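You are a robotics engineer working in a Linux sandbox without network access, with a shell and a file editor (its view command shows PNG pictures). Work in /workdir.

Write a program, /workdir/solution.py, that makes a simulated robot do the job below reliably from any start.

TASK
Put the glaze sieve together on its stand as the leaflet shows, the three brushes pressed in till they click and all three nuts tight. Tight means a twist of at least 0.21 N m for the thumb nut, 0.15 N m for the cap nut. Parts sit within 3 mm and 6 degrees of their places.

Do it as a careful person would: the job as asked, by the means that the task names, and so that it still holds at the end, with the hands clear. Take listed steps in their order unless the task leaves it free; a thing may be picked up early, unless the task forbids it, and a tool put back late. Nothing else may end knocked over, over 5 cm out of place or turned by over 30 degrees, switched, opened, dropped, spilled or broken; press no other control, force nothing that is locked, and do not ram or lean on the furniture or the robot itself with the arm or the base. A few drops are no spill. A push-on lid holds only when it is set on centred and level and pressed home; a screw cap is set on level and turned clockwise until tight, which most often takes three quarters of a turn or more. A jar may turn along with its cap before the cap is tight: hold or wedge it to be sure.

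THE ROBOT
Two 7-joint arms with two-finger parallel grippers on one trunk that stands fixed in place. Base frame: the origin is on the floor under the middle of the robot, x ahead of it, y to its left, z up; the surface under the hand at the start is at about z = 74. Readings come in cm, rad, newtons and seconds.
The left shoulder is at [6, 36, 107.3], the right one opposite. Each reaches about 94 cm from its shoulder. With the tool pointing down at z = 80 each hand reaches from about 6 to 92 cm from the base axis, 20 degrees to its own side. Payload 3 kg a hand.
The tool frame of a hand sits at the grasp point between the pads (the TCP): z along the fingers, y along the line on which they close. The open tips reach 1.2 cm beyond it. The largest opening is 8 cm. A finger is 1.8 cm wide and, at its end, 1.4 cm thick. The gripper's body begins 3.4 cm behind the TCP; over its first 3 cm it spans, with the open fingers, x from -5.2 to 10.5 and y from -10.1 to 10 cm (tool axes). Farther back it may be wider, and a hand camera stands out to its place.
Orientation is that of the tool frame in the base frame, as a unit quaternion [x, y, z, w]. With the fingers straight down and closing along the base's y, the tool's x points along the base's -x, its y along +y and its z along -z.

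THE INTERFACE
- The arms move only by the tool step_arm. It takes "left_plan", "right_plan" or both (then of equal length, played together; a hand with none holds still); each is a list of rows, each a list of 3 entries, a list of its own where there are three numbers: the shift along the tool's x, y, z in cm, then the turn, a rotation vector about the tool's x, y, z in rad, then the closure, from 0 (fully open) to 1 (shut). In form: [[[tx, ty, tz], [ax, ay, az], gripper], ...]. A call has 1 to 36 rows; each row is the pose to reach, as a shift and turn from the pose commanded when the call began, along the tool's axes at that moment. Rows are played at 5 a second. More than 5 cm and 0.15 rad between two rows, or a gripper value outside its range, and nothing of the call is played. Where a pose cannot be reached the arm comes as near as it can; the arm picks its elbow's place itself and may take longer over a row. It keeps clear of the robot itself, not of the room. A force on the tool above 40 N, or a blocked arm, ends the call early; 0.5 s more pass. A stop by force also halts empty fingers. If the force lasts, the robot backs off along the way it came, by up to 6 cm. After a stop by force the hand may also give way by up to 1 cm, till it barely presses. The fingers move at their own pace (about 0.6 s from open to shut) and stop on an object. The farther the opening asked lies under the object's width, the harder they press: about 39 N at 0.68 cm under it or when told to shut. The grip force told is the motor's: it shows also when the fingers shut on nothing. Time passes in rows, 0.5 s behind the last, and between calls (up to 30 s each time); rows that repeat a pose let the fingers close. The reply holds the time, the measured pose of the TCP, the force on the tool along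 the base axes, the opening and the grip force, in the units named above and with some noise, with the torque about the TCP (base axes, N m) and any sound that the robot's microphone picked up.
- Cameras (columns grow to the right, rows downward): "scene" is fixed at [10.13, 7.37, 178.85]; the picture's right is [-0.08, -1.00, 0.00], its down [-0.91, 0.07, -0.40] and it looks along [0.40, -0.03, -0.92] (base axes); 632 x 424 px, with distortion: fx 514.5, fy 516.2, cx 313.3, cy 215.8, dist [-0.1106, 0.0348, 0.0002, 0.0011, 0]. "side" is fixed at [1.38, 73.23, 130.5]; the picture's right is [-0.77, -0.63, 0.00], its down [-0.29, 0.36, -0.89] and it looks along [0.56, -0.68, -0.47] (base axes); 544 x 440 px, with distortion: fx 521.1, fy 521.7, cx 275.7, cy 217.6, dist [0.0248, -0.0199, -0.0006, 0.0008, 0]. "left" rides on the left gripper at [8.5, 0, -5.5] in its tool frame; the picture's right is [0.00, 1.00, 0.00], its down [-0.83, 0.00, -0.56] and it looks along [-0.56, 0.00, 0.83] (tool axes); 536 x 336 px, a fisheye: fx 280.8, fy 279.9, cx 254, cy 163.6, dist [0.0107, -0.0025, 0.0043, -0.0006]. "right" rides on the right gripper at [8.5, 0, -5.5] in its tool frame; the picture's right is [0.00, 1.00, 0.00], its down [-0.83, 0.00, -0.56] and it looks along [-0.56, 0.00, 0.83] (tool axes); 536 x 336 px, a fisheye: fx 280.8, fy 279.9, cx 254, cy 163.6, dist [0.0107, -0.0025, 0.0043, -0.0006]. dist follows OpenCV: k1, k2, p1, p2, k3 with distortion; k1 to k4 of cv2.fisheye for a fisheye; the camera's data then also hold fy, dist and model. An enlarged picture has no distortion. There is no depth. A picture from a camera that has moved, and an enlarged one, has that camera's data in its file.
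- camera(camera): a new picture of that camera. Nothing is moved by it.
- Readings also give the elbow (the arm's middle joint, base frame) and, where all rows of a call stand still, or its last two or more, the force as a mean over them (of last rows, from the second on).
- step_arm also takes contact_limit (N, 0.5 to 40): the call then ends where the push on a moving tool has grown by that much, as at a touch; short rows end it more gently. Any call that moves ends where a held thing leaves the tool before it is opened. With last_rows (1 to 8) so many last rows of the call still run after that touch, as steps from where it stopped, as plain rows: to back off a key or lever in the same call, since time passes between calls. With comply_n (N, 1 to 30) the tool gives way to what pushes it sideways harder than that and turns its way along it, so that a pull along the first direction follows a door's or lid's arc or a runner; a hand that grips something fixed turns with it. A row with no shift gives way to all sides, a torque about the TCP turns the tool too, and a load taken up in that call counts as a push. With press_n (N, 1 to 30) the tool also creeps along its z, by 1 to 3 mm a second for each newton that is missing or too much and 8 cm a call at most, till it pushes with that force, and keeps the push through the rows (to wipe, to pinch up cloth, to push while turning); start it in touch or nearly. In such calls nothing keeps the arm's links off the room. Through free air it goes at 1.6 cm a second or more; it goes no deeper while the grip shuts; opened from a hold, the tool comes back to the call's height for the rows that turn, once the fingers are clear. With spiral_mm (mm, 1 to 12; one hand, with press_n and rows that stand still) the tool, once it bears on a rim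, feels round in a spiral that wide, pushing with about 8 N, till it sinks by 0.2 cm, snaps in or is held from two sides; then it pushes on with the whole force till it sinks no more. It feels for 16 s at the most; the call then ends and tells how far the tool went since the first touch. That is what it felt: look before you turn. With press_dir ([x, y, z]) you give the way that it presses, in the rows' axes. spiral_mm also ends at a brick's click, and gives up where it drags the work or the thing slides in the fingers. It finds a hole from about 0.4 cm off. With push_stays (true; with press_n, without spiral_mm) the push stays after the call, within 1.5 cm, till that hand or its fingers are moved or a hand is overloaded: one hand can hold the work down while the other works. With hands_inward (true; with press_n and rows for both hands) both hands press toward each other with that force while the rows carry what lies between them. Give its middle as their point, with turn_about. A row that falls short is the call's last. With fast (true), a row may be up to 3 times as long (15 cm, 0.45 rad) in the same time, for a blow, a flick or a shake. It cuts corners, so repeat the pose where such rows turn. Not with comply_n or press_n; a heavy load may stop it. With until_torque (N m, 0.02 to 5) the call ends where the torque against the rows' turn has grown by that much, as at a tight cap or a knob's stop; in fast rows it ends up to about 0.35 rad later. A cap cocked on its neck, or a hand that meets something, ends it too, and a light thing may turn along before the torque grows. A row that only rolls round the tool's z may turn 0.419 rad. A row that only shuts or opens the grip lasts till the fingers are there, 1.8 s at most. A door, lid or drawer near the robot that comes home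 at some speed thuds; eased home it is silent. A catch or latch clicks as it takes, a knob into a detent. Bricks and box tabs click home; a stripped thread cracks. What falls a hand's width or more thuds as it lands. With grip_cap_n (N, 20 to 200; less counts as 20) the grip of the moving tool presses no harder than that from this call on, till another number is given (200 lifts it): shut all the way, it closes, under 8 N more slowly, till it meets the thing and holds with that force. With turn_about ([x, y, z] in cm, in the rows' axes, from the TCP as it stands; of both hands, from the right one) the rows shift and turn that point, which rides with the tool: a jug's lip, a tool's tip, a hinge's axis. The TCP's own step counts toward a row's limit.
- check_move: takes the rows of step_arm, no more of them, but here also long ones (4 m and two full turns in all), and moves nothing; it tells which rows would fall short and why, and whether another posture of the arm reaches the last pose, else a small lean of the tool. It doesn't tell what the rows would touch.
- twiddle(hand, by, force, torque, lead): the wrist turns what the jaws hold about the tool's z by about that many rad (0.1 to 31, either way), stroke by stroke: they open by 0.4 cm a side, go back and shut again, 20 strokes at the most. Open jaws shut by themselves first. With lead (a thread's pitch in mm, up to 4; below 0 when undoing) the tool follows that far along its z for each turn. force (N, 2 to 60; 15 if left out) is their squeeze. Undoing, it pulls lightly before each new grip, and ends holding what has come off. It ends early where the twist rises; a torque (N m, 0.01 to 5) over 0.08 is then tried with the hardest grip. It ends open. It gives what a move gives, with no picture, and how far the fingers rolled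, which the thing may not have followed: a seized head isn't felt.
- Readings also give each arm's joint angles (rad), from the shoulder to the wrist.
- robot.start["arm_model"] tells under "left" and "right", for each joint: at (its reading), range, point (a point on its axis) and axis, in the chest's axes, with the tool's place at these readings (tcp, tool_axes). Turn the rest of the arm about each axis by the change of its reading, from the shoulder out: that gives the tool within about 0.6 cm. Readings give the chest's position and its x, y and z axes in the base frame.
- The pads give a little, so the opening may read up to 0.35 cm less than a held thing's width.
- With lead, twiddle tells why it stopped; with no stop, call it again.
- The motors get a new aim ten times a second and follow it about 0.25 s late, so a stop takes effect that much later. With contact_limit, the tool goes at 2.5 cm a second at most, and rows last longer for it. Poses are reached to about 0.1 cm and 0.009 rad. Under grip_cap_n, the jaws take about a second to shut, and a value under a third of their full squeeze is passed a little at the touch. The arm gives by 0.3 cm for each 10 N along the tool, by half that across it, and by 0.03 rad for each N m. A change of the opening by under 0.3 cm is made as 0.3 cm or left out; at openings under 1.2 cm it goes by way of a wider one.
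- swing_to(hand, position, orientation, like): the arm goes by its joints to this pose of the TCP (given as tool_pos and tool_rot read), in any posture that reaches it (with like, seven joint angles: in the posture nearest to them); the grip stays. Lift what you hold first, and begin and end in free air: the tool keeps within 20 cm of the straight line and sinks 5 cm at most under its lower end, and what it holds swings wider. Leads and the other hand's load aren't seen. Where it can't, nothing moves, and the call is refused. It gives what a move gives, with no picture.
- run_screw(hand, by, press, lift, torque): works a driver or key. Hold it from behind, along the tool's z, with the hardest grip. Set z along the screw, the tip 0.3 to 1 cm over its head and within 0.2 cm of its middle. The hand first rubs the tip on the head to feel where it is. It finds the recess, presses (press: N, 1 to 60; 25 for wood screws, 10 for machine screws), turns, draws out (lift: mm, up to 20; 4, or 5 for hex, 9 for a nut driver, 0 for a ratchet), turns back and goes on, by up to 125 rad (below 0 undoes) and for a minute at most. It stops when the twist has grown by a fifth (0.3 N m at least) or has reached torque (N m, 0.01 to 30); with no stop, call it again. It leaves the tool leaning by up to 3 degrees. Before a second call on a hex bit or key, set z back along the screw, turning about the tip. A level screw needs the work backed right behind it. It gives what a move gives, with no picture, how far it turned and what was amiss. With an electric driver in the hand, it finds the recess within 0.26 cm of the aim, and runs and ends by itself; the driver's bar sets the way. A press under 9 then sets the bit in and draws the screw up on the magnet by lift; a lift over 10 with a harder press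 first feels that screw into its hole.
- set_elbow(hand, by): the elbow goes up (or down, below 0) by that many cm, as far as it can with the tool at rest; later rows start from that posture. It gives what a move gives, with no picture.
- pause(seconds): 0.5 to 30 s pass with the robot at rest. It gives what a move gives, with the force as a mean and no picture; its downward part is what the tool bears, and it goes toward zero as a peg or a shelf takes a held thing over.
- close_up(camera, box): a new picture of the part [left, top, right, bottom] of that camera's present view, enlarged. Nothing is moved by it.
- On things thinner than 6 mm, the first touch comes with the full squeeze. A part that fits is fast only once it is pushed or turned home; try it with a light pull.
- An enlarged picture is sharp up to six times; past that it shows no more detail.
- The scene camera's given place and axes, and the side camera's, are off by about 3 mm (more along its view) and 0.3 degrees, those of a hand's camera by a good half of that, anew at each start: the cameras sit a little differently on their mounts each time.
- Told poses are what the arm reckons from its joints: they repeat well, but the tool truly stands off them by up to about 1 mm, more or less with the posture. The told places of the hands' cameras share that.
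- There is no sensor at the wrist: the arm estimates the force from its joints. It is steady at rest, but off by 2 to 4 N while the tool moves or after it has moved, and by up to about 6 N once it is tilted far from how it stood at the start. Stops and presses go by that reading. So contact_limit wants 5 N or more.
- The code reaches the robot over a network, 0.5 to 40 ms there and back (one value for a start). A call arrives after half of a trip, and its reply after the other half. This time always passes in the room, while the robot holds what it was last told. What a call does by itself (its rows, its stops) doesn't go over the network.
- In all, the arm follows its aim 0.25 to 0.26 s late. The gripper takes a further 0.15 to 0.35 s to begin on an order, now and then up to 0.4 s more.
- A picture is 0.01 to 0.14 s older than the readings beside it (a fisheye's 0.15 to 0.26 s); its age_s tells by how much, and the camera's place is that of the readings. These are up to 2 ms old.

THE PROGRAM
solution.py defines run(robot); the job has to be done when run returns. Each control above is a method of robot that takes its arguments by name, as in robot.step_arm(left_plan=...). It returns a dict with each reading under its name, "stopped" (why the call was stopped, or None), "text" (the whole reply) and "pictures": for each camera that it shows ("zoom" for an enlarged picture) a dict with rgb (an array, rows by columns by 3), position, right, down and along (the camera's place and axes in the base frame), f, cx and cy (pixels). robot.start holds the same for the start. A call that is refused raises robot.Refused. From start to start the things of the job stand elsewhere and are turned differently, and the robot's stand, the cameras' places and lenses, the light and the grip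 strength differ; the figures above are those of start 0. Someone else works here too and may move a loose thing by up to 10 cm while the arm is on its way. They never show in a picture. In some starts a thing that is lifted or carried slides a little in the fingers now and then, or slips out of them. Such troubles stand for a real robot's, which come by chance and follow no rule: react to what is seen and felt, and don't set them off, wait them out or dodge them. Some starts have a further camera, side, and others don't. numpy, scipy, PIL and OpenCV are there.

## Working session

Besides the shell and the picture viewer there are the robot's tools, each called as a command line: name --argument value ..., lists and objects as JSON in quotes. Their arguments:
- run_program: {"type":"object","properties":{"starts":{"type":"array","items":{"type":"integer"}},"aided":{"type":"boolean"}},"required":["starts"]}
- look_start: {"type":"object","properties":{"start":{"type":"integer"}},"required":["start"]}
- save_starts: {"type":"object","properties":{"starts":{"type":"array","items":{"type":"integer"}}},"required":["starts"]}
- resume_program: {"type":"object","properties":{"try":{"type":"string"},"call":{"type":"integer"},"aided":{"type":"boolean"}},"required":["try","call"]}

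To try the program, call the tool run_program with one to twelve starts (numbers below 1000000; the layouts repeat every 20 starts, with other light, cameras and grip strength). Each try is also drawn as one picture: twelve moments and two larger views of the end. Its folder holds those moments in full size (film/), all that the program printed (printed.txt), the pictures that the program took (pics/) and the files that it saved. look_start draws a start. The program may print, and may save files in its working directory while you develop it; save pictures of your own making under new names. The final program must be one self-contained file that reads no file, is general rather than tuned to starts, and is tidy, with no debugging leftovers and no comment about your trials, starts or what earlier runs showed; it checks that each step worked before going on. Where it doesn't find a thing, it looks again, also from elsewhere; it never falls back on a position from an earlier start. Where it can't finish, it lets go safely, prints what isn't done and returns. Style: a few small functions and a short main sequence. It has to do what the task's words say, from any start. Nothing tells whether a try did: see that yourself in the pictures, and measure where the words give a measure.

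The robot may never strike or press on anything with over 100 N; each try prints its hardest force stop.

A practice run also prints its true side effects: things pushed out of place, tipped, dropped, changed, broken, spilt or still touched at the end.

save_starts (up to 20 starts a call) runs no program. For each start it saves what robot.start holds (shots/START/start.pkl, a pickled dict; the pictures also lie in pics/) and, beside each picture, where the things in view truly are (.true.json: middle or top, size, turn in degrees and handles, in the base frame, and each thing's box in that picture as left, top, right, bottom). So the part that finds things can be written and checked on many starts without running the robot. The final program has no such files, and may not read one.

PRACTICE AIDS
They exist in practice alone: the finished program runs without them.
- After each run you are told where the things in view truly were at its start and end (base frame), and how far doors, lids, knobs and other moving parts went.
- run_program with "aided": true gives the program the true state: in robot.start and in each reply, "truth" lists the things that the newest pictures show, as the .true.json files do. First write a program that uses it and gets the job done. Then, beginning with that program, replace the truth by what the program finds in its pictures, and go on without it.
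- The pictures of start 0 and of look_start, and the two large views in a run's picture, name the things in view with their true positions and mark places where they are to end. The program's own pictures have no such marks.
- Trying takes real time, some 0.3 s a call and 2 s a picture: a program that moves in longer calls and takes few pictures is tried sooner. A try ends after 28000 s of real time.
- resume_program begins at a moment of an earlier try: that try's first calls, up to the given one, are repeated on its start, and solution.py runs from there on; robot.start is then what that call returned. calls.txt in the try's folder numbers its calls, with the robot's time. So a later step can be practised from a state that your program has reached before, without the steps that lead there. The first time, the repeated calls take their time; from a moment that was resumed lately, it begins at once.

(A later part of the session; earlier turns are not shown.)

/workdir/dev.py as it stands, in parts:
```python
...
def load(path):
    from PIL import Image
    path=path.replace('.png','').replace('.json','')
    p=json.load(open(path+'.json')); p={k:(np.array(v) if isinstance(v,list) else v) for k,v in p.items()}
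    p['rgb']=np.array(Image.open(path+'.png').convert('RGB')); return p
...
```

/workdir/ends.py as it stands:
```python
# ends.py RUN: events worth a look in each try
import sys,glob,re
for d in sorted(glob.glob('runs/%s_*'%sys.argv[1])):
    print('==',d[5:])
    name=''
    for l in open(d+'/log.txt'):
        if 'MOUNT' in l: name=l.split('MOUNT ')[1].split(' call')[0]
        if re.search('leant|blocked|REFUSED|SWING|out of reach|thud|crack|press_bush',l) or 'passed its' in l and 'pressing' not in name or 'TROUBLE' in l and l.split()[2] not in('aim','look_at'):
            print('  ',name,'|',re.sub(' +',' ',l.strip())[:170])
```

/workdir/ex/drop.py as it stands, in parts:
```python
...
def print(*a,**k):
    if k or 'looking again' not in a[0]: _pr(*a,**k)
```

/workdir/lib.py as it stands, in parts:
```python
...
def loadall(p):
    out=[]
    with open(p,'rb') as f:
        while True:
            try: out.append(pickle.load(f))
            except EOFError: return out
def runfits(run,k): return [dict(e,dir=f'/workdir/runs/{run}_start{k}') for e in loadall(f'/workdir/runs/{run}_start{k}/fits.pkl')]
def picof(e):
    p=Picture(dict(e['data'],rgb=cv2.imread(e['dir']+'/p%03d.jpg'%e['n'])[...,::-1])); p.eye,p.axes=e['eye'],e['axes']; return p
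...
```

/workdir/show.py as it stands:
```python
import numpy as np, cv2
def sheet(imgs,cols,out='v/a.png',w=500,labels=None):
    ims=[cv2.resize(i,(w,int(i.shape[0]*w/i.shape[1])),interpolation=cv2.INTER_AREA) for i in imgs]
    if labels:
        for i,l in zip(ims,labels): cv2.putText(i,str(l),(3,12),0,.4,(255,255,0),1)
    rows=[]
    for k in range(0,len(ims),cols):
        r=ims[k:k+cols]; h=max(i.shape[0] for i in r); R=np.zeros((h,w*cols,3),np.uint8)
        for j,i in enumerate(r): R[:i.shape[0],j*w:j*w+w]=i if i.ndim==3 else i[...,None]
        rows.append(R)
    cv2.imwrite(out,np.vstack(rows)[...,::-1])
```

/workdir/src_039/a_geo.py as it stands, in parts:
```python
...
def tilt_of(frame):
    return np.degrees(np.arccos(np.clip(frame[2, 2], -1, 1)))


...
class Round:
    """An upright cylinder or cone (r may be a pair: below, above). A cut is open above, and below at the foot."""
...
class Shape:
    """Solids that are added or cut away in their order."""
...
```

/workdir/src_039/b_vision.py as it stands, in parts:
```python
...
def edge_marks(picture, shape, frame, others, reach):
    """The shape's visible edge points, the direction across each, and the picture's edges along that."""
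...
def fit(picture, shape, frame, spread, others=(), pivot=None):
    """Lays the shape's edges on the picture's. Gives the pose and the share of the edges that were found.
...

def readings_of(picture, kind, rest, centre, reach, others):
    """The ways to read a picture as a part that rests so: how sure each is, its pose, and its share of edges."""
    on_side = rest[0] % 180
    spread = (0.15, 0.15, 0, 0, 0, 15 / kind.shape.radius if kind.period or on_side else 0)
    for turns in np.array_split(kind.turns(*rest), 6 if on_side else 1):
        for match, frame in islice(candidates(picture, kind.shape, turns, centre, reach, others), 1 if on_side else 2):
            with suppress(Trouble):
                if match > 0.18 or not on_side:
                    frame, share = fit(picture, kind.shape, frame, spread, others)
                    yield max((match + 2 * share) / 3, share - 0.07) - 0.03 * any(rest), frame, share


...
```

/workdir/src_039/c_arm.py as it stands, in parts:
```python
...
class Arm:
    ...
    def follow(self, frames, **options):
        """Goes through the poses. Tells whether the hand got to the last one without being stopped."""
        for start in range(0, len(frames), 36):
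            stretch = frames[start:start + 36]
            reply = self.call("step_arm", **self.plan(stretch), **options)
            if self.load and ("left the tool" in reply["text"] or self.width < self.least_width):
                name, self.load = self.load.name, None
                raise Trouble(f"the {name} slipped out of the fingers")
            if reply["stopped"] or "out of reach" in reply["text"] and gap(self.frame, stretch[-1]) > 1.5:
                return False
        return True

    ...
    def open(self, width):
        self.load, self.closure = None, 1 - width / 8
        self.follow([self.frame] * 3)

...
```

run_program --starts '[505,507,511,518,510,500,501,502,503,504,514,508]'

```text
start 505: the program ran to its end; ended at 1565 s after 707 calls; force stops 0; side effects: none; picture: runs/041_start505/film.png
truly, at the start (base frame, cm): mesh screen middle [51.7, 46.2, 75.8], turned -114.0 degrees; brush rotor middle [55.0, -12.0, 78.9], turned -59.0 degrees; sieve hopper middle [72.7, 34.9, 77.0], turned 111.0 degrees; sieve bridge middle [70.8, -29.8, 74.6], turned 143.0 degrees; brass bush middle [54.2, -22.2, 75.1], turned 115.0 degrees; sieve crank middle [78.2, 10.4, 76.3], turned 97.0 degrees; sieve brush middle [58.6, -2.2, 75.7], turned -8.0 degrees; sieve brush middle [48.2, 8.5, 75.7], turned -162.0 degrees; sieve brush middle [76.4, 1.7, 75.7], turned 42.0 degrees; thumb nut middle [53.6, 24.4, 74.7], turned -163.0 degrees; thumb nut middle [48.0, 25.4, 74.7], turned 31.0 degrees; cap nut middle [82.3, -8.3, 74.9], turned -55.0 degrees
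truly, at the end (base frame, cm): mesh screen middle [66.8, 12.0, 82.2], turned -141.0 degrees; brush rotor middle [67.6, 12.0, 87.1], turned -93.0 degrees; sieve hopper middle [66.8, 12.0, 84.0], turned 135.0 degrees; sieve bridge middle [66.8, 12.0, 87.6], turned -88.0 degrees; brass bush middle [66.9, 12.0, 88.2], turned 92.0 degrees; sieve crank middle [66.9, 9.5, 91.9], turned -88.0 degrees; sieve brush middle [70.1, 11.8, 82.6], turned 80.0 degrees; sieve brush middle [65.3, 14.9, 82.6], turned 46.0 degrees; sieve brush middle [65.0, 9.2, 82.6], turned 117.0 degrees; thumb nut middle [66.4, 21.8, 89.0], turned -162.0 degrees; thumb nut middle [67.1, 2.4, 89.0], turned -3.0 degrees; cap nut middle [66.8, 12.0, 91.7], turned -72.0 degrees
the crank does not go in; looking again
The sieve is together.
real 1793 s

start 507: the program ran to its end; ended at 1623 s after 754 calls; force stops 1, the hardest at 40 N; side effects: none; picture: runs/041_start507/film.png
truly, at the start (base frame, cm): mesh screen middle [38.6, 37.7, 75.8], turned 13.0 degrees; brush rotor middle [43.6, -11.4, 78.9], turned -125.0 degrees; sieve hopper middle [56.8, 35.4, 77.0], turned -95.0 degrees; sieve bridge middle [53.6, -14.3, 74.6], turned -96.0 degrees; brass bush middle [39.2, -25.9, 75.1], turned -158.0 degrees; sieve crank middle [68.8, -19.2, 76.3], turned -177.0 degrees; sieve brush middle [30.6, -25.4, 75.7], turned 155.0 degrees; sieve brush middle [42.1, 2.2, 75.7], turned 151.0 degrees; sieve brush middle [69.0, -11.9, 75.7], turned -54.0 degrees; thumb nut middle [61.5, -2.0, 74.7], turned 43.0 degrees; thumb nut middle [60.5, 5.2, 74.7], turned 128.0 degrees; cap nut middle [65.1, 22.6, 74.9], turned -103.0 degrees; leaflet middle [78.1, 14.9, 87.3], turned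 -90.0 degrees; catch bowl middle [50.7, 12.3, 76.3], turned -1.0 degrees
truly, at the end (base frame, cm): mesh screen middle [50.6, 12.4, 82.2], turned -2.0 degrees; brush rotor middle [51.4, 12.3, 87.1], turned -95.0 degrees; sieve hopper middle [50.7, 12.4, 84.0], turned -73.0 degrees; sieve bridge middle [50.7, 12.4, 87.6], turned -91.0 degrees; brass bush middle [50.6, 12.4, 88.1], turned -133.0 degrees; sieve crank middle [50.6, 9.9, 91.9], turned -90.0 degrees; sieve brush middle [53.9, 12.1, 82.6], turned 98.0 degrees; sieve brush middle [49.2, 15.4, 82.6], turned 26.0 degrees; sieve brush middle [48.7, 9.7, 82.6], turned 4.0 degrees; thumb nut middle [50.5, 2.6, 89.0], turned -57.0 degrees; thumb nut middle [50.8, 22.0, 89.0], turned -163.0 degrees; cap nut middle [50.6, 12.4, 91.7], turned 29.0 degrees
the rotor has shifted in the fingers; looking again
The sieve is together.
real 1785 s

start 511: the program ran to its end; ended at 2461 s after 1349 calls; force stops 0; side effects: none; picture: runs/041_start511/film.png
truly, at the start (base frame, cm): mesh screen middle [48.5, 24.3, 75.8], turned -4.0 degrees; brush rotor middle [54.7, -33.2, 78.9], turned 140.0 degrees; sieve hopper middle [65.3, 28.7, 77.0], turned 99.0 degrees; sieve bridge middle [73.0, -24.2, 74.6], turned -53.0 degrees; brass bush middle [86.4, -18.4, 75.1], turned -94.0 degrees; sieve crank middle [52.4, -12.9, 76.3], turned -116.0 degrees; sieve brush middle [79.9, 18.5, 75.7], turned -163.0 degrees; sieve brush middle [53.3, 5.9, 75.7], turned -151.0 degrees; sieve brush middle [56.2, -21.0, 75.7], turned 47.0 degrees; thumb nut middle [42.3, 10.9, 74.7], turned -9.0 degrees; thumb nut middle [53.1, -1.5, 74.7], turned -179.0 degrees; cap nut middle [70.9, -8.6, 74.9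], turned -55.0 degrees; catch bowl middle [63.0, 7.1, 76.3], turned 9.0 degrees
truly, at the end (base frame, cm): mesh screen middle [63.0, 7.2, 82.2], turned 6.0 degrees; brush rotor middle [62.2, 7.0, 87.1], turned 102.0 degrees; sieve hopper middle [63.1, 7.1, 84.0], turned 132.0 degrees; sieve bridge middle [63.1, 7.1, 87.6], turned 99.0 degrees; brass bush middle [63.1, 7.2, 88.1], turned -135.0 degrees; sieve crank middle [52.4, -12.9, 76.3], turned -116.0 degrees; sieve brush middle [59.8, 6.5, 82.6], turned -134.0 degrees; sieve brush middle [64.0, 10.3, 82.6], turned 102.0 degrees; sieve brush middle [65.2, 4.7, 82.6], turned -83.0 degrees; thumb nut middle [61.5, 16.7, 89.0], turned -27.0 degrees; thumb nut middle [51.7, 3.0, 74.7], turned -144.0 degrees; cap nut middle [70.9, -8.6, 74.9], turned -55.0 degrees
the thumb nut slipped out of the fingers; looking again
no hand can get at the thumb nut; looking again
no hand can get at the thumb nut; looking again
no hand can get at the thumb nut; looking again
no hand can get at the thumb nut; looking again
no hand can get at the thumb nut; looking again
Stopped: no hand can get at the thumb nut. Not done: right thumb nut, tightening the right thumb nut, crank, cap nut, tightening the cap nut, turning the crank to the right.
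real 2183 s

start 518: the program ran to its end; ended at 1447 s after 637 calls; force stops 0; side effects: none; picture: runs/041_start518/film.png
truly, at the start (base frame, cm): mesh screen middle [63.4, 34.3, 75.8], turned 15.0 degrees; brush rotor middle [45.8, -16.2, 78.9], turned -94.0 degrees; sieve hopper middle [88.3, 26.2, 77.0], turned -80.0 degrees; sieve bridge middle [71.1, -35.7, 74.6], turned 92.0 degrees; brass bush middle [77.7, -9.9, 75.1], turned 123.0 degrees; sieve crank middle [81.5, 0.3, 76.3], turned 136.0 degrees; sieve brush middle [59.0, -36.6, 75.7], turned 93.0 degrees; sieve brush middle [48.9, -33.6, 75.7], turned 89.0 degrees; sieve brush middle [58.3, 9.0, 75.7], turned 142.0 degrees; thumb nut middle [52.3, 8.0, 74.7], turned 92.0 degrees; thumb nut middle [77.3, 12.2, 74.7], turned 138.0 degrees; cap nut middle [54.7, 1.2, 74.9], turned 15.0 degrees; catch bowl middle [67.8, 1.1, 76.3], turned -11.0 degrees
truly, at the end (base frame, cm): mesh screen middle [67.8, 1.0, 82.2], turned 9.0 degrees; brush rotor middle [68.6, 0.8, 87.1], turned -104.0 degrees; sieve hopper middle [67.8, 1.1, 84.0], turned -84.0 degrees; sieve bridge middle [67.8, 1.0, 87.6], turned 79.0 degrees; brass bush middle [67.9, 1.0, 88.1], turned 63.0 degrees; sieve crank middle [67.5, -1.5, 91.9], turned -98.0 degrees; sieve brush middle [66.9, 4.2, 82.6], turned 178.0 degrees; sieve brush middle [65.6, -1.4, 82.6], turned -97.0 degrees; sieve brush middle [71.0, 0.2, 82.6], turned -33.0 degrees; thumb nut middle [69.7, 10.6, 89.0], turned 104.0 degrees; thumb nut middle [66.0, -8.4, 89.0], turned 90.0 degrees; cap nut middle [67.8, 1.0, 91.7], turned -22.0 degrees
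The sieve is together.
real 1537 s

start 510: the program ran to its end; ended at 1468 s after 621 calls; force stops 0; side effects: none; picture: runs/041_start510/film.png
truly, at the start (base frame, cm): mesh screen middle [49.1, 31.5, 75.8], turned -13.0 degrees; brush rotor middle [39.4, -20.0, 78.9], turned 61.0 degrees; sieve hopper middle [67.1, 18.9, 77.0], turned -16.0 degrees; sieve bridge middle [61.4, -20.9, 74.6], turned -180.0 degrees; brass bush middle [47.3, -26.6, 75.1], turned 155.0 degrees; sieve crank middle [72.9, -38.3, 76.3], turned -152.0 degrees; sieve brush middle [48.7, -32.1, 75.7], turned -120.0 degrees; sieve brush middle [72.4, -1.8, 75.7], turned -143.0 degrees; sieve brush middle [62.9, -38.3, 75.7], turned 79.0 degrees; thumb nut middle [44.0, 8.4, 74.7], turned 161.0 degrees; thumb nut middle [43.2, 1.0, 74.7], turned 123.0 degrees; cap nut middle [68.8, 4.2, 74.9], turned -27.0 degrees; catch bowl middle [57.4, -2.3, 76.3], turned -11.0 degrees; leaflet middle [90.6, -2.0, 87.3], turned -99.0 degrees
truly, at the end (base frame, cm): mesh screen middle [57.3, -2.3, 82.2], turned -33.0 degrees; brush rotor middle [58.2, -2.5, 87.1], turned -107.0 degrees; sieve hopper middle [57.4, -2.4, 84.0], turned -16.0 degrees; sieve bridge middle [57.3, -2.3, 87.6], turned 79.0 degrees; brass bush middle [57.4, -2.2, 88.2], turned 175.0 degrees; sieve crank middle [56.9, -4.7, 91.9], turned -101.0 degrees; sieve brush middle [60.5, -3.2, 82.6], turned 166.0 degrees; sieve brush middle [55.0, -4.5, 82.6], turned 142.0 degrees; sieve brush middle [56.6, 1.0, 82.6], turned 141.0 degrees; thumb nut middle [59.1, 7.2, 89.0], turned -137.0 degrees; thumb nut middle [55.6, -11.9, 89.0], turned 32.0 degrees; cap nut middle [57.4, -2.2, 91.7],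 turned 68.0 degrees
The sieve is together.
real 1665 s

start 500: the program ran to its end; ended at 1490 s after 660 calls; force stops 0; side effects: none; picture: runs/041_start500/film.png
truly, at the start (base frame, cm): mesh screen middle [35.0, 27.5, 75.8], turned 96.0 degrees; brush rotor middle [45.6, -13.3, 78.9], turned -34.0 degrees; sieve hopper middle [54.1, 34.0, 77.0], turned -86.0 degrees; sieve bridge middle [73.4, -25.4, 74.6], turned 150.0 degrees; brass bush middle [50.0, -30.1, 75.1], turned 29.0 degrees; sieve crank middle [68.9, 4.3, 76.3], turned -107.0 degrees; sieve brush middle [62.5, 11.1, 75.7], turned -116.0 degrees; sieve brush middle [65.8, -7.2, 75.7], turned -179.0 degrees; sieve brush middle [57.0, -12.2, 75.7], turned 117.0 degrees; thumb nut middle [59.9, 21.5, 74.7], turned -22.0 degrees; thumb nut middle [38.2, 9.0, 74.7], turned -146.0 degrees; cap nut middle [36.2, 2.5, 74.9], turned -9.0 degrees; catch bowl middle [50.6, 8.0, 76.3], turned 6.0 degrees; leaflet middle [82.9, 11.7, 87.3], turned -85.0 degrees
truly, at the end (base frame, cm): mesh screen middle [50.6, 8.1, 82.2], turned 60.0 degrees; brush rotor middle [51.4, 8.1, 87.1], turned -87.0 degrees; sieve hopper middle [50.6, 8.0, 84.0], turned -108.0 degrees; sieve bridge middle [50.7, 8.0, 87.6], turned -84.0 degrees; brass bush middle [50.6, 8.1, 88.2], turned 80.0 degrees; sieve crank middle [51.0, 5.6, 91.9], turned -82.0 degrees; sieve brush middle [53.9, 8.3, 82.6], turned -102.0 degrees; sieve brush middle [49.1, 5.2, 82.6], turned 1.0 degrees; sieve brush middle [48.8, 10.9, 82.6], turned 173.0 degrees; thumb nut middle [49.6, 17.7, 89.0], turned 13.0 degrees; thumb nut middle [51.7, -1.6, 89.0], turned 98.0 degrees; cap nut middle [50.6, 8.1, 91.7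], turned 122.0 degrees
the left hand was held up on its way; looking again
The sieve is together.
real 1630 s

start 501: the program ran to its end; ended at 1966 s after 829 calls; force stops 2, the hardest at 40 N; side effects: none; picture: runs/041_start501/film.png
truly, at the start (base frame, cm): mesh screen middle [41.5, 29.8, 75.8], turned 82.0 degrees; brush rotor middle [60.8, -11.9, 78.9], turned 157.0 degrees; sieve hopper middle [60.6, 36.4, 77.0], turned -115.0 degrees; sieve bridge middle [75.3, -15.0, 74.6], turned -74.0 degrees; brass bush middle [73.9, 3.0, 75.1], turned -21.0 degrees; sieve crank middle [71.0, 15.5, 76.3], turned 81.0 degrees; sieve brush middle [46.9, -15.7, 75.7], turned 107.0 degrees; sieve brush middle [41.6, 14.5, 75.7], turned 77.0 degrees; sieve brush middle [59.2, -22.8, 75.7], turned 106.0 degrees; thumb nut middle [36.6, 6.5, 74.7], turned -140.0 degrees; thumb nut middle [45.3, -22.7, 74.7], turned 30.0 degrees; cap nut middle [47.0, 17.4, 74.9], turned 130.0 degrees; catch bowl middle [56.2, 7.2, 76.3], turned 7.0 degrees; leaflet middle [87.4, 19.5, 87.3], turned -84.0 degrees
truly, at the end (base frame, cm): mesh screen middle [56.2, 7.3, 82.2], turned 89.0 degrees; brush rotor middle [56.8, 6.8, 87.1], turned -127.0 degrees; sieve hopper middle [56.3, 7.2, 84.0], turned -124.0 degrees; sieve bridge middle [56.1, 7.3, 87.6], turned -83.0 degrees; brass bush middle [56.1, 7.2, 88.1], turned -107.0 degrees; sieve crank middle [54.8, 5.2, 91.9], turned -122.0 degrees; sieve brush middle [53.1, 6.0, 82.6], turned -121.0 degrees; sieve brush middle [56.6, 10.5, 82.6], turned -149.0 degrees; sieve brush middle [58.8, 5.3, 82.6], turned 7.0 degrees; thumb nut middle [55.1, 16.9, 89.0], turned -118.0 degrees; thumb nut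 middle [57.4, -2.4, 89.0], turned -23.0 degrees; cap nut middle [56.1, 7.3, 91.7], turned -30.0 degrees
the right hand was held up on its way; looking again
the right hand was held up on its way; looking again
the right hand was held up on its way; looking again
the right hand was held up on its way; looking again
the right hand was held up on its way; looking again
Stopped: the right hand was held up on its way. Not done: tightening the cap nut, turning the crank to the right.
real 1869 s

start 502: the program ran to its end; ended at 1471 s after 600 calls; force stops 1, the hardest at 40 N; side effects: none; picture: runs/041_start502/film.png
truly, at the start (base frame, cm): mesh screen middle [39.9, 26.7, 75.8], turned -170.0 degrees; brush rotor middle [43.0, -15.5, 78.9], turned -30.0 degrees; sieve hopper middle [60.2, 35.0, 77.0], turned -56.0 degrees; sieve bridge middle [70.0, -23.9, 74.6], turned -88.0 degrees; brass bush middle [58.6, -13.0, 75.1], turned -155.0 degrees; sieve crank middle [51.4, -35.2, 76.3], turned 98.0 degrees; sieve brush middle [81.4, -28.3, 75.7], turned -111.0 degrees; sieve brush middle [75.6, -15.1, 75.7], turned 36.0 degrees; sieve brush middle [79.8, -22.2, 75.7], turned -157.0 degrees; thumb nut middle [72.9, 1.0, 74.7], turned -166.0 degrees; thumb nut middle [62.9, -20.3, 74.7], turned -136.0 degrees; cap nut middle [45.3, 5.1, 74.9], turned 92.0 degrees; catch bowl middle [57.5, 2.6, 76.3], turned 2.0 degrees; leaflet middle [89.9, 4.3, 87.3], turned -86.0 degrees
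truly, at the end (base frame, cm): mesh screen middle [57.6, 2.5, 82.2], turned -171.0 degrees; brush rotor middle [58.4, 2.5, 87.1], turned -91.0 degrees; sieve hopper middle [57.5, 2.6, 84.0], turned -91.0 degrees; sieve bridge middle [57.5, 2.5, 87.6], turned -87.0 degrees; brass bush middle [57.5, 2.5, 88.1], turned -140.0 degrees; sieve crank middle [57.8, 0.0, 91.9], turned -86.0 degrees; sieve brush middle [55.9, -0.3, 82.6], turned -20.0 degrees; sieve brush middle [60.9, 2.5, 82.6], turned -155.0 degrees; sieve brush middle [56.0, 5.4, 82.6], turned 103.0 degrees; thumb nut middle [57.1, 12.3, 89.0], turned 107.0 degrees; thumb nut middle [57.9, -7.1, 89.0], turned -118.0 degrees; cap nut middle [57.6, 2.5, 91.7], turned 165.0 degrees
The sieve is together.
real 1641 s

start 503: the program ran to its end; ended at 1550 s after 724 calls; force stops 0; side effects: none; picture: runs/041_start503/film.png
truly, at the start (base frame, cm): mesh screen middle [47.4, 21.7, 75.8], turned 177.0 degrees; brush rotor middle [35.3, -29.8, 78.9], turned -66.0 degrees; sieve hopper middle [64.8, 14.8, 77.0], turned -106.0 degrees; sieve bridge middle [49.6, -39.6, 74.6], turned -92.0 degrees; brass bush middle [41.5, -41.8, 75.1], turned 61.0 degrees; sieve crank middle [62.7, -19.7, 76.3], turned 52.0 degrees; sieve brush middle [41.9, -3.9, 75.7], turned 15.0 degrees; sieve brush middle [37.0, -8.4, 75.7], turned 79.0 degrees; sieve brush middle [58.7, -32.1, 75.7], turned -149.0 degrees; thumb nut middle [67.0, -10.0, 74.7], turned 107.0 degrees; thumb nut middle [43.2, 4.7, 74.7], turned 90.0 degrees; cap nut middle [31.8, -0.1, 74.9], turned -104.0 degrees; catch bowl middle [52.6, -5.3, 76.3], turned -6.0 degrees; leaflet middle [84.6, -10.3, 87.3], turned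 -95.0 degrees
truly, at the end (base frame, cm): mesh screen middle [52.6, -5.2, 82.2], turned 170.0 degrees; brush rotor middle [53.4, -5.5, 87.1], turned -100.0 degrees; sieve hopper middle [52.6, -5.4, 84.0], turned -170.0 degrees; sieve bridge middle [52.5, -5.4, 87.6], turned -96.0 degrees; brass bush middle [52.6, -5.4, 88.2], turned 95.0 degrees; sieve crank middle [52.4, -7.9, 91.9], turned -95.0 degrees; sieve brush middle [55.8, -5.8, 82.6], turned -157.0 degrees; sieve brush middle [51.4, -2.1, 82.7], turned 139.0 degrees; sieve brush middle [50.5, -7.8, 82.6], turned 41.0 degrees; thumb nut middle [51.5, -15.0, 89.0], turned 34.0 degrees; thumb nut middle [53.6, 4.3, 89.0], turned 38.0 degrees; cap nut middle [52.6, -5.4, 91.7], turned 176.0 degrees
the right hand was held up on its way; looking again
the hopper slipped out of the fingers; looking again
the crank slipped out of the fingers; looking again
The sieve is together.
real 1715 s

start 504: the program ran to its end; ended at 1535 s after 656 calls; force stops 0; side effects: none; picture: runs/041_start504/film.png
truly, at the start (base frame, cm): mesh screen middle [63.2, 14.9, 75.8], turned 180.0 degrees; brush rotor middle [61.3, -38.4, 78.9], turned -45.0 degrees; sieve hopper middle [79.4, 4.9, 77.0], turned -104.0 degrees; sieve bridge middle [73.9, -40.4, 74.6], turned -87.0 degrees; brass bush middle [45.7, -51.1, 75.1], turned 153.0 degrees; sieve crank middle [46.7, -5.9, 76.3], turned -96.0 degrees; sieve brush middle [45.2, -22.5, 75.7], turned 6.0 degrees; sieve brush middle [53.1, -21.2, 75.7], turned 98.0 degrees; sieve brush middle [79.1, -23.8, 75.7], turned 178.0 degrees; thumb nut middle [74.0, -22.1, 74.7], turned -140.0 degrees; thumb nut middle [81.6, -8.0, 74.7], turned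 -87.0 degrees; cap nut middle [49.0, 12.1, 74.9], turned -9.0 degrees
truly, at the end (base frame, cm): mesh screen middle [63.9, -13.4, 82.2], turned -174.0 degrees; brush rotor middle [64.7, -13.7, 87.1], turned -107.0 degrees; sieve hopper middle [63.8, -13.4, 84.0], turned -85.0 degrees; sieve bridge middle [63.8, -13.4, 87.6], turned -102.0 degrees; brass bush middle [63.9, -13.5, 88.1], turned -147.0 degrees; sieve crank middle [63.4, -16.0, 91.9], turned -101.0 degrees; sieve brush middle [63.1, -10.2, 82.7], turned 48.0 degrees; sieve brush middle [67.1, -14.4, 82.6], turned 72.0 degrees; sieve brush middle [61.5, -15.7, 82.6], turned 80.0 degrees; thumb nut middle [61.7, -22.9, 89.0], turned -179.0 degrees; thumb nut middle [65.9, -3.9, 89.0], turned -158.0 degrees; cap nut middle [63.9, -13.5, 91.7], turned -140.0 degrees
The sieve is together.
real 1613 s

start 514: the program ran to its end; ended at 3132 s after 1521 calls; force stops 0; side effects: none; picture: runs/041_start514/film.png
truly, at the start (base frame, cm): mesh screen middle [44.5, 14.5, 75.8], turned -178.0 degrees; brush rotor middle [59.9, -35.8, 78.9], turned -89.0 degrees; sieve hopper middle [66.1, 24.3, 77.0], turned -72.0 degrees; sieve bridge middle [68.3, -14.7, 74.6], turned -87.0 degrees; brass bush middle [41.8, -22.0, 75.1], turned 135.0 degrees; sieve crank middle [43.9, -39.0, 76.3], turned -46.0 degrees; sieve brush middle [41.6, -16.2, 75.7], turned 31.0 degrees; sieve brush middle [68.8, -31.0, 75.7], turned 61.0 degrees; sieve brush middle [41.1, -28.0, 75.7], turned 112.0 degrees; thumb nut middle [59.1, 10.1, 74.7], turned 8.0 degrees; thumb nut middle [32.5, -28.1, 74.7], turned 67.0 degrees; cap nut middle [34.1, -15.4, 74.9], turned 8.0 degrees; catch bowl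 middle [54.9, -9.2, 76.3], turned -9.0 degrees
truly, at the end (base frame, cm): mesh screen middle [55.0, -9.1, 82.2], turned -174.0 degrees; brush rotor middle [55.5, -8.4, 87.1], turned -40.0 degrees; sieve hopper middle [54.9, -9.2, 84.0], turned -149.0 degrees; sieve bridge middle [55.0, -9.1, 87.6], turned 81.0 degrees; brass bush middle [55.0, -9.1, 88.1], turned 136.0 degrees; sieve crank middle [43.9, -39.0, 76.3], turned -46.0 degrees; sieve brush middle [57.1, -6.5, 82.6], turned 62.0 degrees; sieve brush middle [56.1, -12.2, 82.6], turned -40.0 degrees; sieve brush middle [51.7, -8.5, 82.6], turned -109.0 degrees; thumb nut middle [63.7, 13.9, 74.7], turned -78.0 degrees; thumb nut middle [56.4, 0.4, 89.0], turned 52.0 degrees; cap nut middle [34.1, -15.4, 74.9], turned 8.0 degrees
the thumb nut slipped out of the fingers; looking again
no hand can get at the thumb nut; looking again
no hand can get at the thumb nut; looking again
no hand can get at the thumb nut; looking again
no hand can get at the thumb nut; looking again
no hand can get at the thumb nut; looking again
Stopped: no hand can get at the thumb nut. Not done: right thumb nut, tightening the right thumb nut, crank, cap nut, tightening the cap nut, turning the crank to the right.
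real 2649 s

start 508: the program ran to its end; ended at 1509 s after 646 calls; force stops 1, the hardest at 40 N; side effects: none; picture: runs/041_start508/film.png
truly, at the start (base frame, cm): mesh screen middle [51.3, 29.7, 75.8], turned -103.0 degrees; brush rotor middle [41.6, -1.3, 78.9], turned 176.0 degrees; sieve hopper middle [71.9, 38.7, 77.0], turned -93.0 degrees; sieve bridge middle [69.8, -19.4, 74.6], turned -39.0 degrees; brass bush middle [53.9, -23.3, 75.1], turned -133.0 degrees; sieve crank middle [72.4, 23.0, 76.3], turned 38.0 degrees; sieve brush middle [38.4, -23.4, 75.7], turned 7.0 degrees; sieve brush middle [49.0, 10.4, 75.7], turned -4.0 degrees; sieve brush middle [46.1, -17.8, 75.7], turned -127.0 degrees; thumb nut middle [62.3, -1.8, 74.7], turned 70.0 degrees; thumb nut middle [44.6, 20.2, 74.7], turned 159.0 degrees; cap nut middle [49.3, 16.9, 74.9], turned 105.0 degrees; catch bowl middle [60.7, 13.2, 76.3], turned -13.0 degrees
truly, at the end (base frame, cm): mesh screen middle [60.6, 13.2, 82.2], turned -128.0 degrees; brush rotor middle [61.4, 12.9, 87.1], turned -107.0 degrees; sieve hopper middle [60.7, 13.2, 84.0], turned -103.0 degrees; sieve bridge middle [60.7, 13.2, 87.6], turned 78.0 degrees; brass bush middle [60.6, 13.2, 88.1], turned -146.0 degrees; sieve crank middle [60.1, 10.7, 91.9], turned -102.0 degrees; sieve brush middle [63.8, 12.2, 82.6], turned -40.0 degrees; sieve brush middle [59.9, 16.4, 82.6], turned -108.0 degrees; sieve brush middle [58.2, 10.9, 82.6], turned 28.0 degrees; thumb nut middle [58.5, 3.8, 89.0], turned 32.0 degrees; thumb nut middle [62.8, 22.7, 89.0], turned 145.0 degrees; cap nut middle [60.6, 13.2, 91.7], turned 124.0 degrees
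the left hand was held up on its way; looking again
The sieve is together.
real 1634 s
```

```bash
cd /workdir; for k in 511 514; do echo == $k; awk '/slipped/{on=1} on' runs/041_start$k/log.txt | grep 'recognise.*thumb\|in_reach\|TROUBLE' | grep -v ' r3 0\.[0-4]\|None' | sed 's/  */ /g' | cut -c1-150 | head -24; done
```

```text
== 511
 756 627 set_in TROUBLE the thumb nut slipped out of the fingers
 764 640 recognise p079 thumb nut r3 0.63 [51.64 2.95 75.5 ] y0.0 t180.0
 765 640 recognise p080 thumb nut r3 0.67 [42.18 10.97 74. ] y0.0 t0.0
 787 640 in_reach plan_to_seat 150 thumb nut 0.6 left [ 42. 11. 75. -80. 0. 0.] [ 62. 17. 90. -91. 0. 0.]
 798 665 recognise p091 thumb nut r2 0.71 [42.2 10.86 74. ] y0.0 t0.0
 966 869 in_reach plan_to_open_spot 80 thumb nut 2.6 left [ 51. 3. 76. -160. 0. 55.] [ 45. 18. 76. -60. 0. -35.]
 974 884 recognise p099 thumb nut r2 0.66 [51.7 2.94 74. ] y0.0 t0.0
 974 884 in_reach plan_to_seat 150 thumb nut 2.9 left [ 52. 3. 76. -10. -0. -20.] [ 65. -2. 91. -71. 0. -20.]
 984 902 recognise p100 thumb nut r2 0.59 [51.79 2.91 75.5 ] y0.0 t180.0
 990 902 in_reach plan_to_open_spot 76 thumb nut 2.4 left [ 52. 3. 76. -160. 0. 55.] [ 45. 18. 76. -60. 0. -35.]
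 998 920 recognise p101 thumb nut r2 0.65 [51.74 2.95 74. ] y0.0 t0.0
 999 920 in_reach plan_to_seat 150 thumb nut 2.9 left [ 52. 3. 76. -10. -0. -20.] [ 65. -2. 91. -71. 0. -20.]
1008 937 recognise p102 thumb nut r2 0.59 [51.79 2.92 75.5 ] y0.0 t180.0
1013 937 in_reach plan_to_open_spot 76 thumb nut 2.4 left [ 52. 3. 76. -160. 0. 55.] [ 45. 18. 76. -60. 0. -35.]
1021 955 recognise p103 thumb nut r2 0.62 [51.74 2.96 74. ] y0.0 t0.0
1022 955 in_reach plan_to_seat 150 thumb nut 2.9 left [ 52. 3. 76. -10. -0. -20.] [ 65. -2. 91. -71. 0. -20.]
1031 972 recognise p104 thumb nut r2 0.60 [51.75 2.9 75.5 ] y0.0 t180.0
1036 972 in_reach plan_to_open_spot 76 thumb nut 2.4 left [ 52. 3. 76. -160. 0. 55.] [ 45. 18. 76. -60. 0. -35.]
1044 991 recognise p105 thumb nut r2 0.65 [51.71 2.92 74. ] y0.0 t0.0
1045 991 in_reach plan_to_seat 150 thumb nut 2.9 left [ 52. 3. 76. -10. -0. -20.] [ 65. -2. 91. -71. 0. -20.]
1054 1008 recognise p106 thumb nut r2 0.59 [51.78 2.9 75.5 ] y0.0 t180.0
1060 1008 in_reach plan_to_open_spot 76 thumb nut 2.4 left [ 52. 3. 76. -160. 0. 55.] [ 45. 18. 76. -60. 0. -35.]
1069 1026 recognise p107 thumb nut r2 0.67 [51.78 2.95 74. ] y0.0 t0.0
1069 1026 in_reach plan_to_seat 150 thumb nut 2.9 left [ 52. 3. 76. -10. -0. -20.] [ 65. -2. 91. -71. 0. -20.]
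== 514
 770 597 set_in TROUBLE the thumb nut slipped out of the fingers
 777 607 recognise p080 thumb nut r3 0.75 [ 32.42 -28.08 74. ] y0.0 t0.0
 778 607 recognise p081 thumb nut r3 0.59 [63.76 13.91 75.5 ] y0.0 t180.0
 804 607 in_reach plan_to_seat 150 thumb nut 2.2 right [ 32. -28. 76. 80. 0. -10.] [ 56. 0. 91. 81. 0. -10.]
 811 631 recognise p093 thumb nut r2 0.67 [ 32.53 -28.25 74. ] y0.0 t0.0
1005 887 in_reach plan_to_open_spot 22 thumb nut 5.0 right [ 64. 14. 76. 170. -0. 55.] [ 56. -35. 76. 80. -0. -35.]
1015 905 recognise p101 thumb nut r2 0.66 [63.74 13.87 74. ] y0.0 t0.0
1022 917 in_reach plan_to_seat 150 thumb nut 3.4 left [ 64. 14. 76. -70. 0. -10.] [ 53. -19. 91. -69. 0. -10.]
1030 930 recognise p102 thumb nut r2 0.58 [63.64 13.97 75.5 ] y0.0 t180.0
1042 945 in_reach plan_to_open_spot 22 thumb nut 5.0 right [ 63. 14. 76. 170. -0. 55.] [ 56. -35. 76. 80. -0. -35.]
1052 964 recognise p103 thumb nut r2 0.63 [63.7 13.91 74. ] y0.0 t0.0
1058 977 in_reach plan_to_seat 150 thumb nut 3.4 left [ 64. 14. 76. -70. 0. -10.] [ 53. -19. 91. -69. 0. -10.]
1064 989 recognise p104 thumb nut r2 0.58 [63.61 14.01 75.5 ] y0.0 t180.0
1074 1002 in_reach plan_to_open_spot 22 thumb nut 5.0 right [ 63. 14. 76. 170. -0. 55.] [ 56. -35. 76. 80. -0. -35.]
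1084 1020 recognise p105 thumb nut r2 0.63 [63.71 13.91 74. ] y0.0 t0.0
1090 1032 in_reach plan_to_seat 150 thumb nut 3.4 left [ 64. 14. 76. -70. 0. -10.] [ 53. -19. 91. -69. 0. -10.]
1097 1044 recognise p106 thumb nut r2 0.57 [63.62 13.99 75.5 ] y0.0 t180.0
1101 1046 recognise p107 thumb nut r11 0.64 [63.58 14.02 75.5 ] y0.0 t180.0
1116 1063 in_reach plan_to_open_spot 22 thumb nut 5.0 right [ 63. 14. 76. 170. -0. 55.] [ 56. -35. 76. 80. -0. -35.]
1125 1081 recognise p108 thumb nut r2 0.63 [63.68 13.93 74. ] y0.0 t0.0
1131 1094 in_reach plan_to_seat 150 thumb nut 3.4 left [ 64. 14. 76. -70. 0. -10.] [ 53. -19. 91. -69. 0. -10.]
1138 1106 recognise p109 thumb nut r2 0.57 [63.63 13.98 75.5 ] y0.0 t180.0
1143 1108 recognise p110 thumb nut r11 0.63 [63.6 14.01 75.5 ] y0.0 t180.0
1157 1124 in_reach plan_to_open_spot 22 thumb nut 5.0 right [ 63. 14. 76. 170. -0. 55.] [ 56. -35. 76. 80. -0. -35.]
```

```bash
cd /workdir && python3 ends.py 041 | grep -v press_bush | awk '/^==/{n=0} n++<7' | sed 's/step_arm//; s/out of reach//; s/F \[[^]]*\]//' | cut -c1-200
```

```text
== 041_start500
   right thumb nut | 881 781  425 left {'contact_limit': 12} [38.21, 8.93, 78.93]  w 4.07 ['left hand : row 5 (row 5: joint 6 at its end ; short by 0.3 
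   right thumb nut | 881 781 pick_up TROUBLE the left hand was held up on its way
== 041_start501
   bush | 709 536  352 left {'contact_limit': 10} [56.18, 7.29, 89.52]  w 2.86 ['stopped in row 1 (left hand): the force on the tool passed its limit at 4
   tightening the cap nut | 1390 1380  594 right {} [40.83, -31.98, 108.21]  w 3.36 ['right hand : row 12 (row 12: joint 4 at its end ; short by 0.9 cm and 0.0
   tightening the cap nut | 1408 1412  615 right {} [40.93, -32.07, 108.03]  w 3.36 ['right hand : row 12 (row 12: joint 4 at its end ; short by 1.0 cm and 0.0
   tightening the cap nut | 1426 1442  634 right {} [41.02, -31.72, 107.92]  w 3.36 ['right hand : row 12 (row 12: joint 4 at its end ; short by 0.6 cm and 0.0
   tightening the cap nut | 1775 1774  726 right {} [39.23, -37.6, 108.3]  w 3.44 ['right hand : row 21 (row 21: joint 5, 6 at its end ; short by 1.5 cm and 0.
   tightening the cap nut | 1779 1784  731 right {} [39.27, -37.82, 108.22]  w 3.44 ['right hand : row 1 (row 1: joint 5, 6 at its end ; short by 1.8 cm and 0.
== 041_start502
   tightening the cap nut | 1518 1376 twiddle 572 right {'by': 15} [57.37, 2.53, 92.36]  w 2.45 ['stopped: the force on the tool passed its limit at 40 N (the readings are from a
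== 041_start503
   rotor | 342 142  100 right {} [34.61, -32.73, 87.86]  w 2.6 ['right hand : row 20 (row 20: joint 4 at its end ; short by 0.9 cm and 0.017 ra
   rotor | 342 142 pick_up TROUBLE the right hand was held up on its way
   hopper | 671 452 set_in TROUBLE the hopper slipped out of the fingers
   crank | 1237 1160 set_in TROUBLE the crank slipped out of the fingers
== 041_start504
== 041_start505
   crank | 1236 1138 set_in TROUBLE the crank does not go in
== 041_start507
   rotor | 432 228 set_in TROUBLE the rotor has shifted in the fingers
== 041_start508
== 041_start510
== 041_start511
   left thumb nut | 756 627 set_in TROUBLE the thumb nut slipped out of the fingers
== 041_start514
   left thumb nut | 770 597 set_in TROUBLE the thumb nut slipped out of the fingers
== 041_start518
```

```bash
cd /workdir && cat vf.py && python3 - <<'E'
import cv2,numpy as np
ims=[]
for k,ns in((511,(79,99,100,91)),(514,(81,101,102,93))):
    ims.append(np.hstack([cv2.resize(np.uint8(255*(cv2.imread(f'runs/041_start{k}/p{n:03d}.jpg')/255)**.6),(330,330)) for n in ns]))
cv2.imwrite('v/a.png',np.vstack(ims))
E
```

```text
# vf.py RUN START n n n ... : overlay best fit of each picture -> v/a.png  (n+'r' = raw)
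from lib import *
E=runfits(sys.argv[1],sys.argv[2]); ims=[]; lab=[]
for a in sys.argv[3:]:
    es=[e for e in E if e['n']==int(a.rstrip('r'))]; best={}
    for e in es:
        if e['shape'] not in best or e['share']>best[e['shape']]['share']: best[e['shape']]=e
    ims.append(draw(picof(es[0]),[] if a[-1]=='r' else [(globals()[e['shape']],e['out']) for e in best.values() if e['shape']!='pads'],s=1)); lab.append(a+' '+' '.join('%s %.2f'%(e['shape'],e['share']) for e in best.values()))
n=len(ims); sheet(ims,min(n,4),'v/a.png',min(560,1280//min(n,4)),lab)
```

View /workdir/v/a.png

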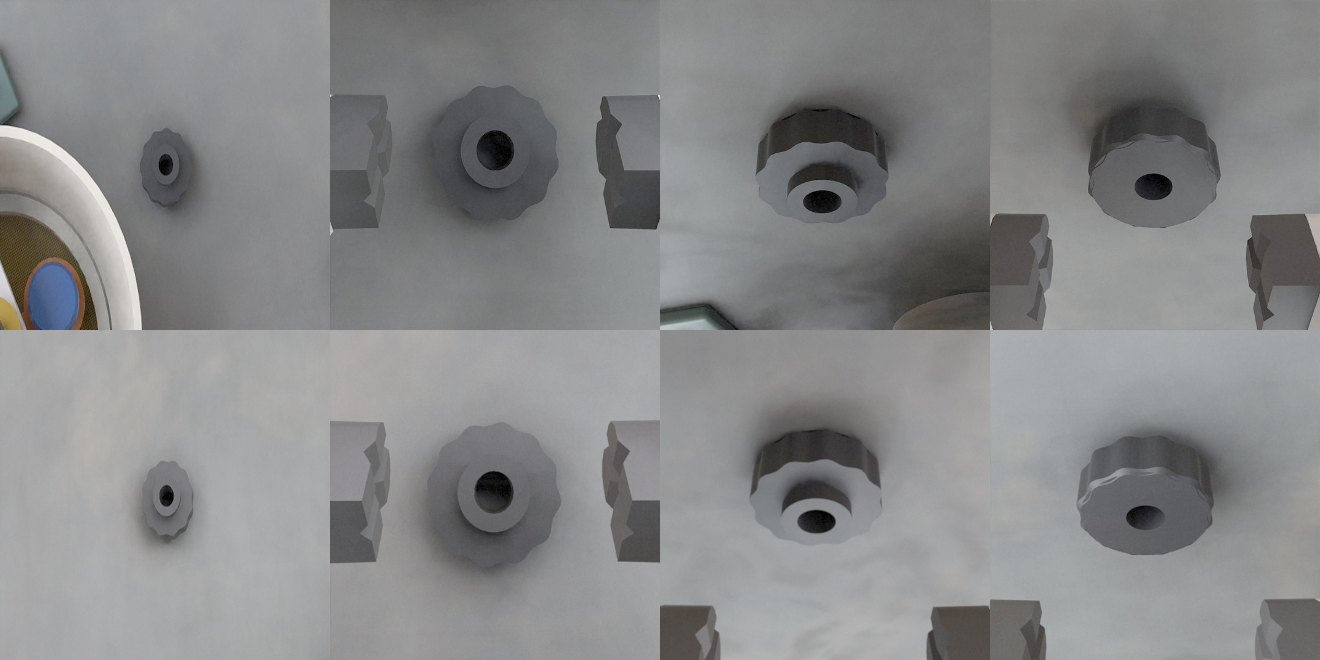

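```bash
cd /workdir && export OMP_NUM_THREADS=1 && cat > t33.py <<'E'
from lib import *
import os
out=[]
runs=sorted(glob.glob('runs/03[3-9]_*')+glob.glob('runs/04*_*'))[int(sys.argv[1])::2]
for d in runs:
    if not os.path.exists(d+'/fits.pkl'): continue
    E=[dict(e,dir=d) for e in loadall(d+'/fits.pkl')]; by={}
    for e in E:
        if e['who']=='readings_of' and e['shape'] in('NUT','CAP','BUSH','BRUSH') and abs(tilt_of(e['out'])-90)>80: by.setdefault((e['n'],e['shape']),[]).append(e)
    cnt=Counter()
    for (n,s),es in by.items():
        up=max((e for e in es if tilt_of(e['out'])<10),key=lambda e:e['share'],default=None); hd=max((e for e in es if tilt_of(e['out'])>170),key=lambda e:e['share'],default=None)
        if not up or not hd or max(up['share'],hd['share'])<.5 or norm((up['out']-hd['out'])[:2,3])>.6: continue
        key=(s,tuple(up['out'][:2,3].round(-0)),tuple(up['eye'].round(-1))); cnt[key]+=1
        if cnt[key]>2: continue
        sh=globals()[s]; p=picof(up); tr=[t for t in up['truth'] or [] if norm(t['centre'][:2]-up['out'][:2,3])<1]
        N=[len(edge_marks(p,sh,e['out'],[],.1)[0]) for e in(up,hd)]
        hub=Shape(Round(0,.42,.8)) if s in('NUT','CAP') else None
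        hs=0
        if hub:
            with suppress(Trouble): hs=fit(p,hub,hd['out'],(.03,.03,0,0,0,0))[1]
        v=up['eye']-up['out'][:3,3]
        out.append((d[5:],n,s,tr[0]['tilt'] if tr else -1,tr[0]['name'] if tr else '',norm(v),np.degrees(np.arccos(v[2]/norm(v))),N[0],up['share'],N[1],hd['share'],hs))
pickle.dump(out,open('/tmp/t33_%s.pkl'%sys.argv[1],'wb'))
E
(timeout 560 python3 t33.py 0 & timeout 560 python3 t33.py 1; wait); cat > t34.py <<'E'
import pickle,numpy as np
O=sum((pickle.load(open('/tmp/t33_%d.pkl'%i,'rb')) for i in(0,1)),[])
for s in('NUT','CAP'):
  for near in(1,0):
    o=sorted([r for r in O if r[2]==s and (r[5]<60)==near],key=lambda r:-r[-1]); print(s,'near' if near else 'far',len(o))
    for r in o[:22 if s=='NUT' and near else 9]: print('  %s p%d t%d %s d%d a%d up %d %.2f head %d %.2f hub %.2f'%(r[0],r[1],r[3],r[4],*r[5:]))
    print('  hub pct',np.percentile([r[-1] for r in o],[50,75,90]).round(2))
E
python3 t34.py
```

```text
NUT near 170
  041_start511 p267 t-1  d33 a29 up 160 0.56 head 236 0.68 hub 0.79
  041_start511 p104 t-1  d12 a46 up 156 0.50 head 230 0.66 hub 0.78
  035_start216 p138 t180 thumb nut d12 a44 up 155 0.74 head 229 0.84 hub 0.78
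  041_start514 p176 t-1  d36 a23 up 162 0.58 head 237 0.68 hub 0.77
  041_start511 p176 t-1  d33 a29 up 161 0.56 head 235 0.68 hub 0.75
  041_start514 p271 t-1  d36 a23 up 162 0.58 head 237 0.69 hub 0.75
  041_start511 p130 t-1  d13 a48 up 156 0.36 head 230 0.64 hub 0.75
  041_start511 p102 t-1  d12 a46 up 156 0.53 head 230 0.65 hub 0.75
  041_start511 p150 t-1  d13 a48 up 156 0.36 head 230 0.64 hub 0.73
  041_start514 p295 t-1  d34 a15 up 146 0.56 head 213 0.65 hub 0.68
  035_start216 p137 t180 thumb nut d12 a43 up 155 0.50 head 229 0.62 hub 0.67
  041_start514 p129 t-1  d12 a45 up 155 0.43 head 230 0.63 hub 0.66
  035_start216 p140 t-1  d14 a0 up 122 0.56 head 208 0.57 hub 0.66
  041_start514 p202 t-1  d34 a15 up 145 0.57 head 213 0.66 hub 0.66
  035_start216 p139 t-1  d12 a43 up 155 0.37 head 229 0.61 hub 0.65
  041_start514 p152 t-1  d12 a45 up 155 0.43 head 230 0.62 hub 0.65
  041_start514 p287 t-1  d43 a46 up 158 0.63 head 233 0.70 hub 0.65
  041_start514 p106 t-1  d12 a45 up 155 0.41 head 230 0.61 hub 0.63
  041_start514 p194 t-1  d42 a46 up 158 0.64 head 233 0.69 hub 0.63
  041_start514 p102 t-1  d12 a44 up 156 0.41 head 231 0.63 hub 0.63
  041_start511 p101 t-1  d14 a0 up 122 0.58 head 208 0.56 hub 0.63
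  041_start511 p99 t-1  d14 a0 up 122 0.59 head 208 0.54 hub 0.62
  hub pct [0.2  0.32 0.64]
NUT far 57
  041_start511 p79 t-1  d112 a7 up 150 0.60 head 223 0.66 hub 0.76
  035_start216 p118 t180 thumb nut d121 a23 up 165 0.61 head 241 0.72 hub 0.76
  041_start511 p109 t-1  d112 a7 up 150 0.59 head 223 0.64 hub 0.73
  041_start514 p81 t-1  d118 a11 up 150 0.59 head 219 0.64 hub 0.67
  041_start514 p114 t-1  d118 a11 up 149 0.59 head 219 0.63 hub 0.66
  037_start205 p75 t0 brass bush d117 a18 up 165 0.76 head 241 0.61 hub 0.44
  040_start405 p63 t-1  d120 a15 up 148 0.74 head 218 0.60 hub 0.43
  035_start218 p115 t0 brass bush d124 a18 up 165 0.76 head 242 0.62 hub 0.43
  038_start206 p85 t0 brass bush d120 a9 up 150 0.64 head 221 0.52 hub 0.42
  hub pct [0.16 0.23 0.44]
CAP near 98
  035_start205 p138 t0 cap nut d11 a60 up 146 0.67 head 206 0.41 hub 0.37
  041_start502 p97 t-1  d13 a47 up 138 0.70 head 227 0.43 hub 0.35
  035_start210 p43 t0 cap nut d13 a39 up 126 0.88 head 227 0.47 hub 0.34
  039_start304 p114 t0 cap nut d12 a41 up 134 0.65 head 228 0.39 hub 0.34
  041_start510 p101 t-1  d12 a45 up 136 0.67 head 227 0.41 hub 0.34
  037_start216 p212 t0 cap nut d37 a30 up 127 0.52 head 232 0.28 hub 0.31
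  040_start433 p99 t-1  d13 a46 up 138 0.63 head 226 0.41 hub 0.31
  035_start207 p99 t0 cap nut d13 a41 up 134 0.67 head 227 0.41 hub 0.30
  035_start207 p42 t0 cap nut d13 a39 up 132 0.71 head 227 0.42 hub 0.30
  hub pct [0.2  0.25 0.29]
CAP far 35
  040_start405 p71 t-1  d125 a23 up 128 0.64 head 235 0.58 hub 0.61
  035_start218 p77 t-1  d126 a20 up 128 0.61 head 236 0.57 hub 0.54
  035_start205 p80 t-1  d129 a31 up 127 0.59 head 234 0.52 hub 0.52
  035_start218 p121 t0 cap nut d123 a16 up 105 0.69 head 206 0.41 hub 0.16
  035_start206 p129 t0 cap nut d121 a13 up 105 0.64 head 208 0.36 hub 0.14
  035_start213 p109 t0 cap nut d112 a8 up 105 0.69 head 211 0.40 hub 0.13
  035_start210 p145 t0 cap nut d152 a23 up 128 0.71 head 235 0.41 hub 0.13
  035_start213 p95 t0 cap nut d112 a8 up 105 0.71 head 211 0.40 hub 0.12
  035_start218 p75 t0 cap nut d123 a16 up 105 0.68 head 206 0.40 hub 0.12
  hub pct [0.08 0.12 0.15]
```

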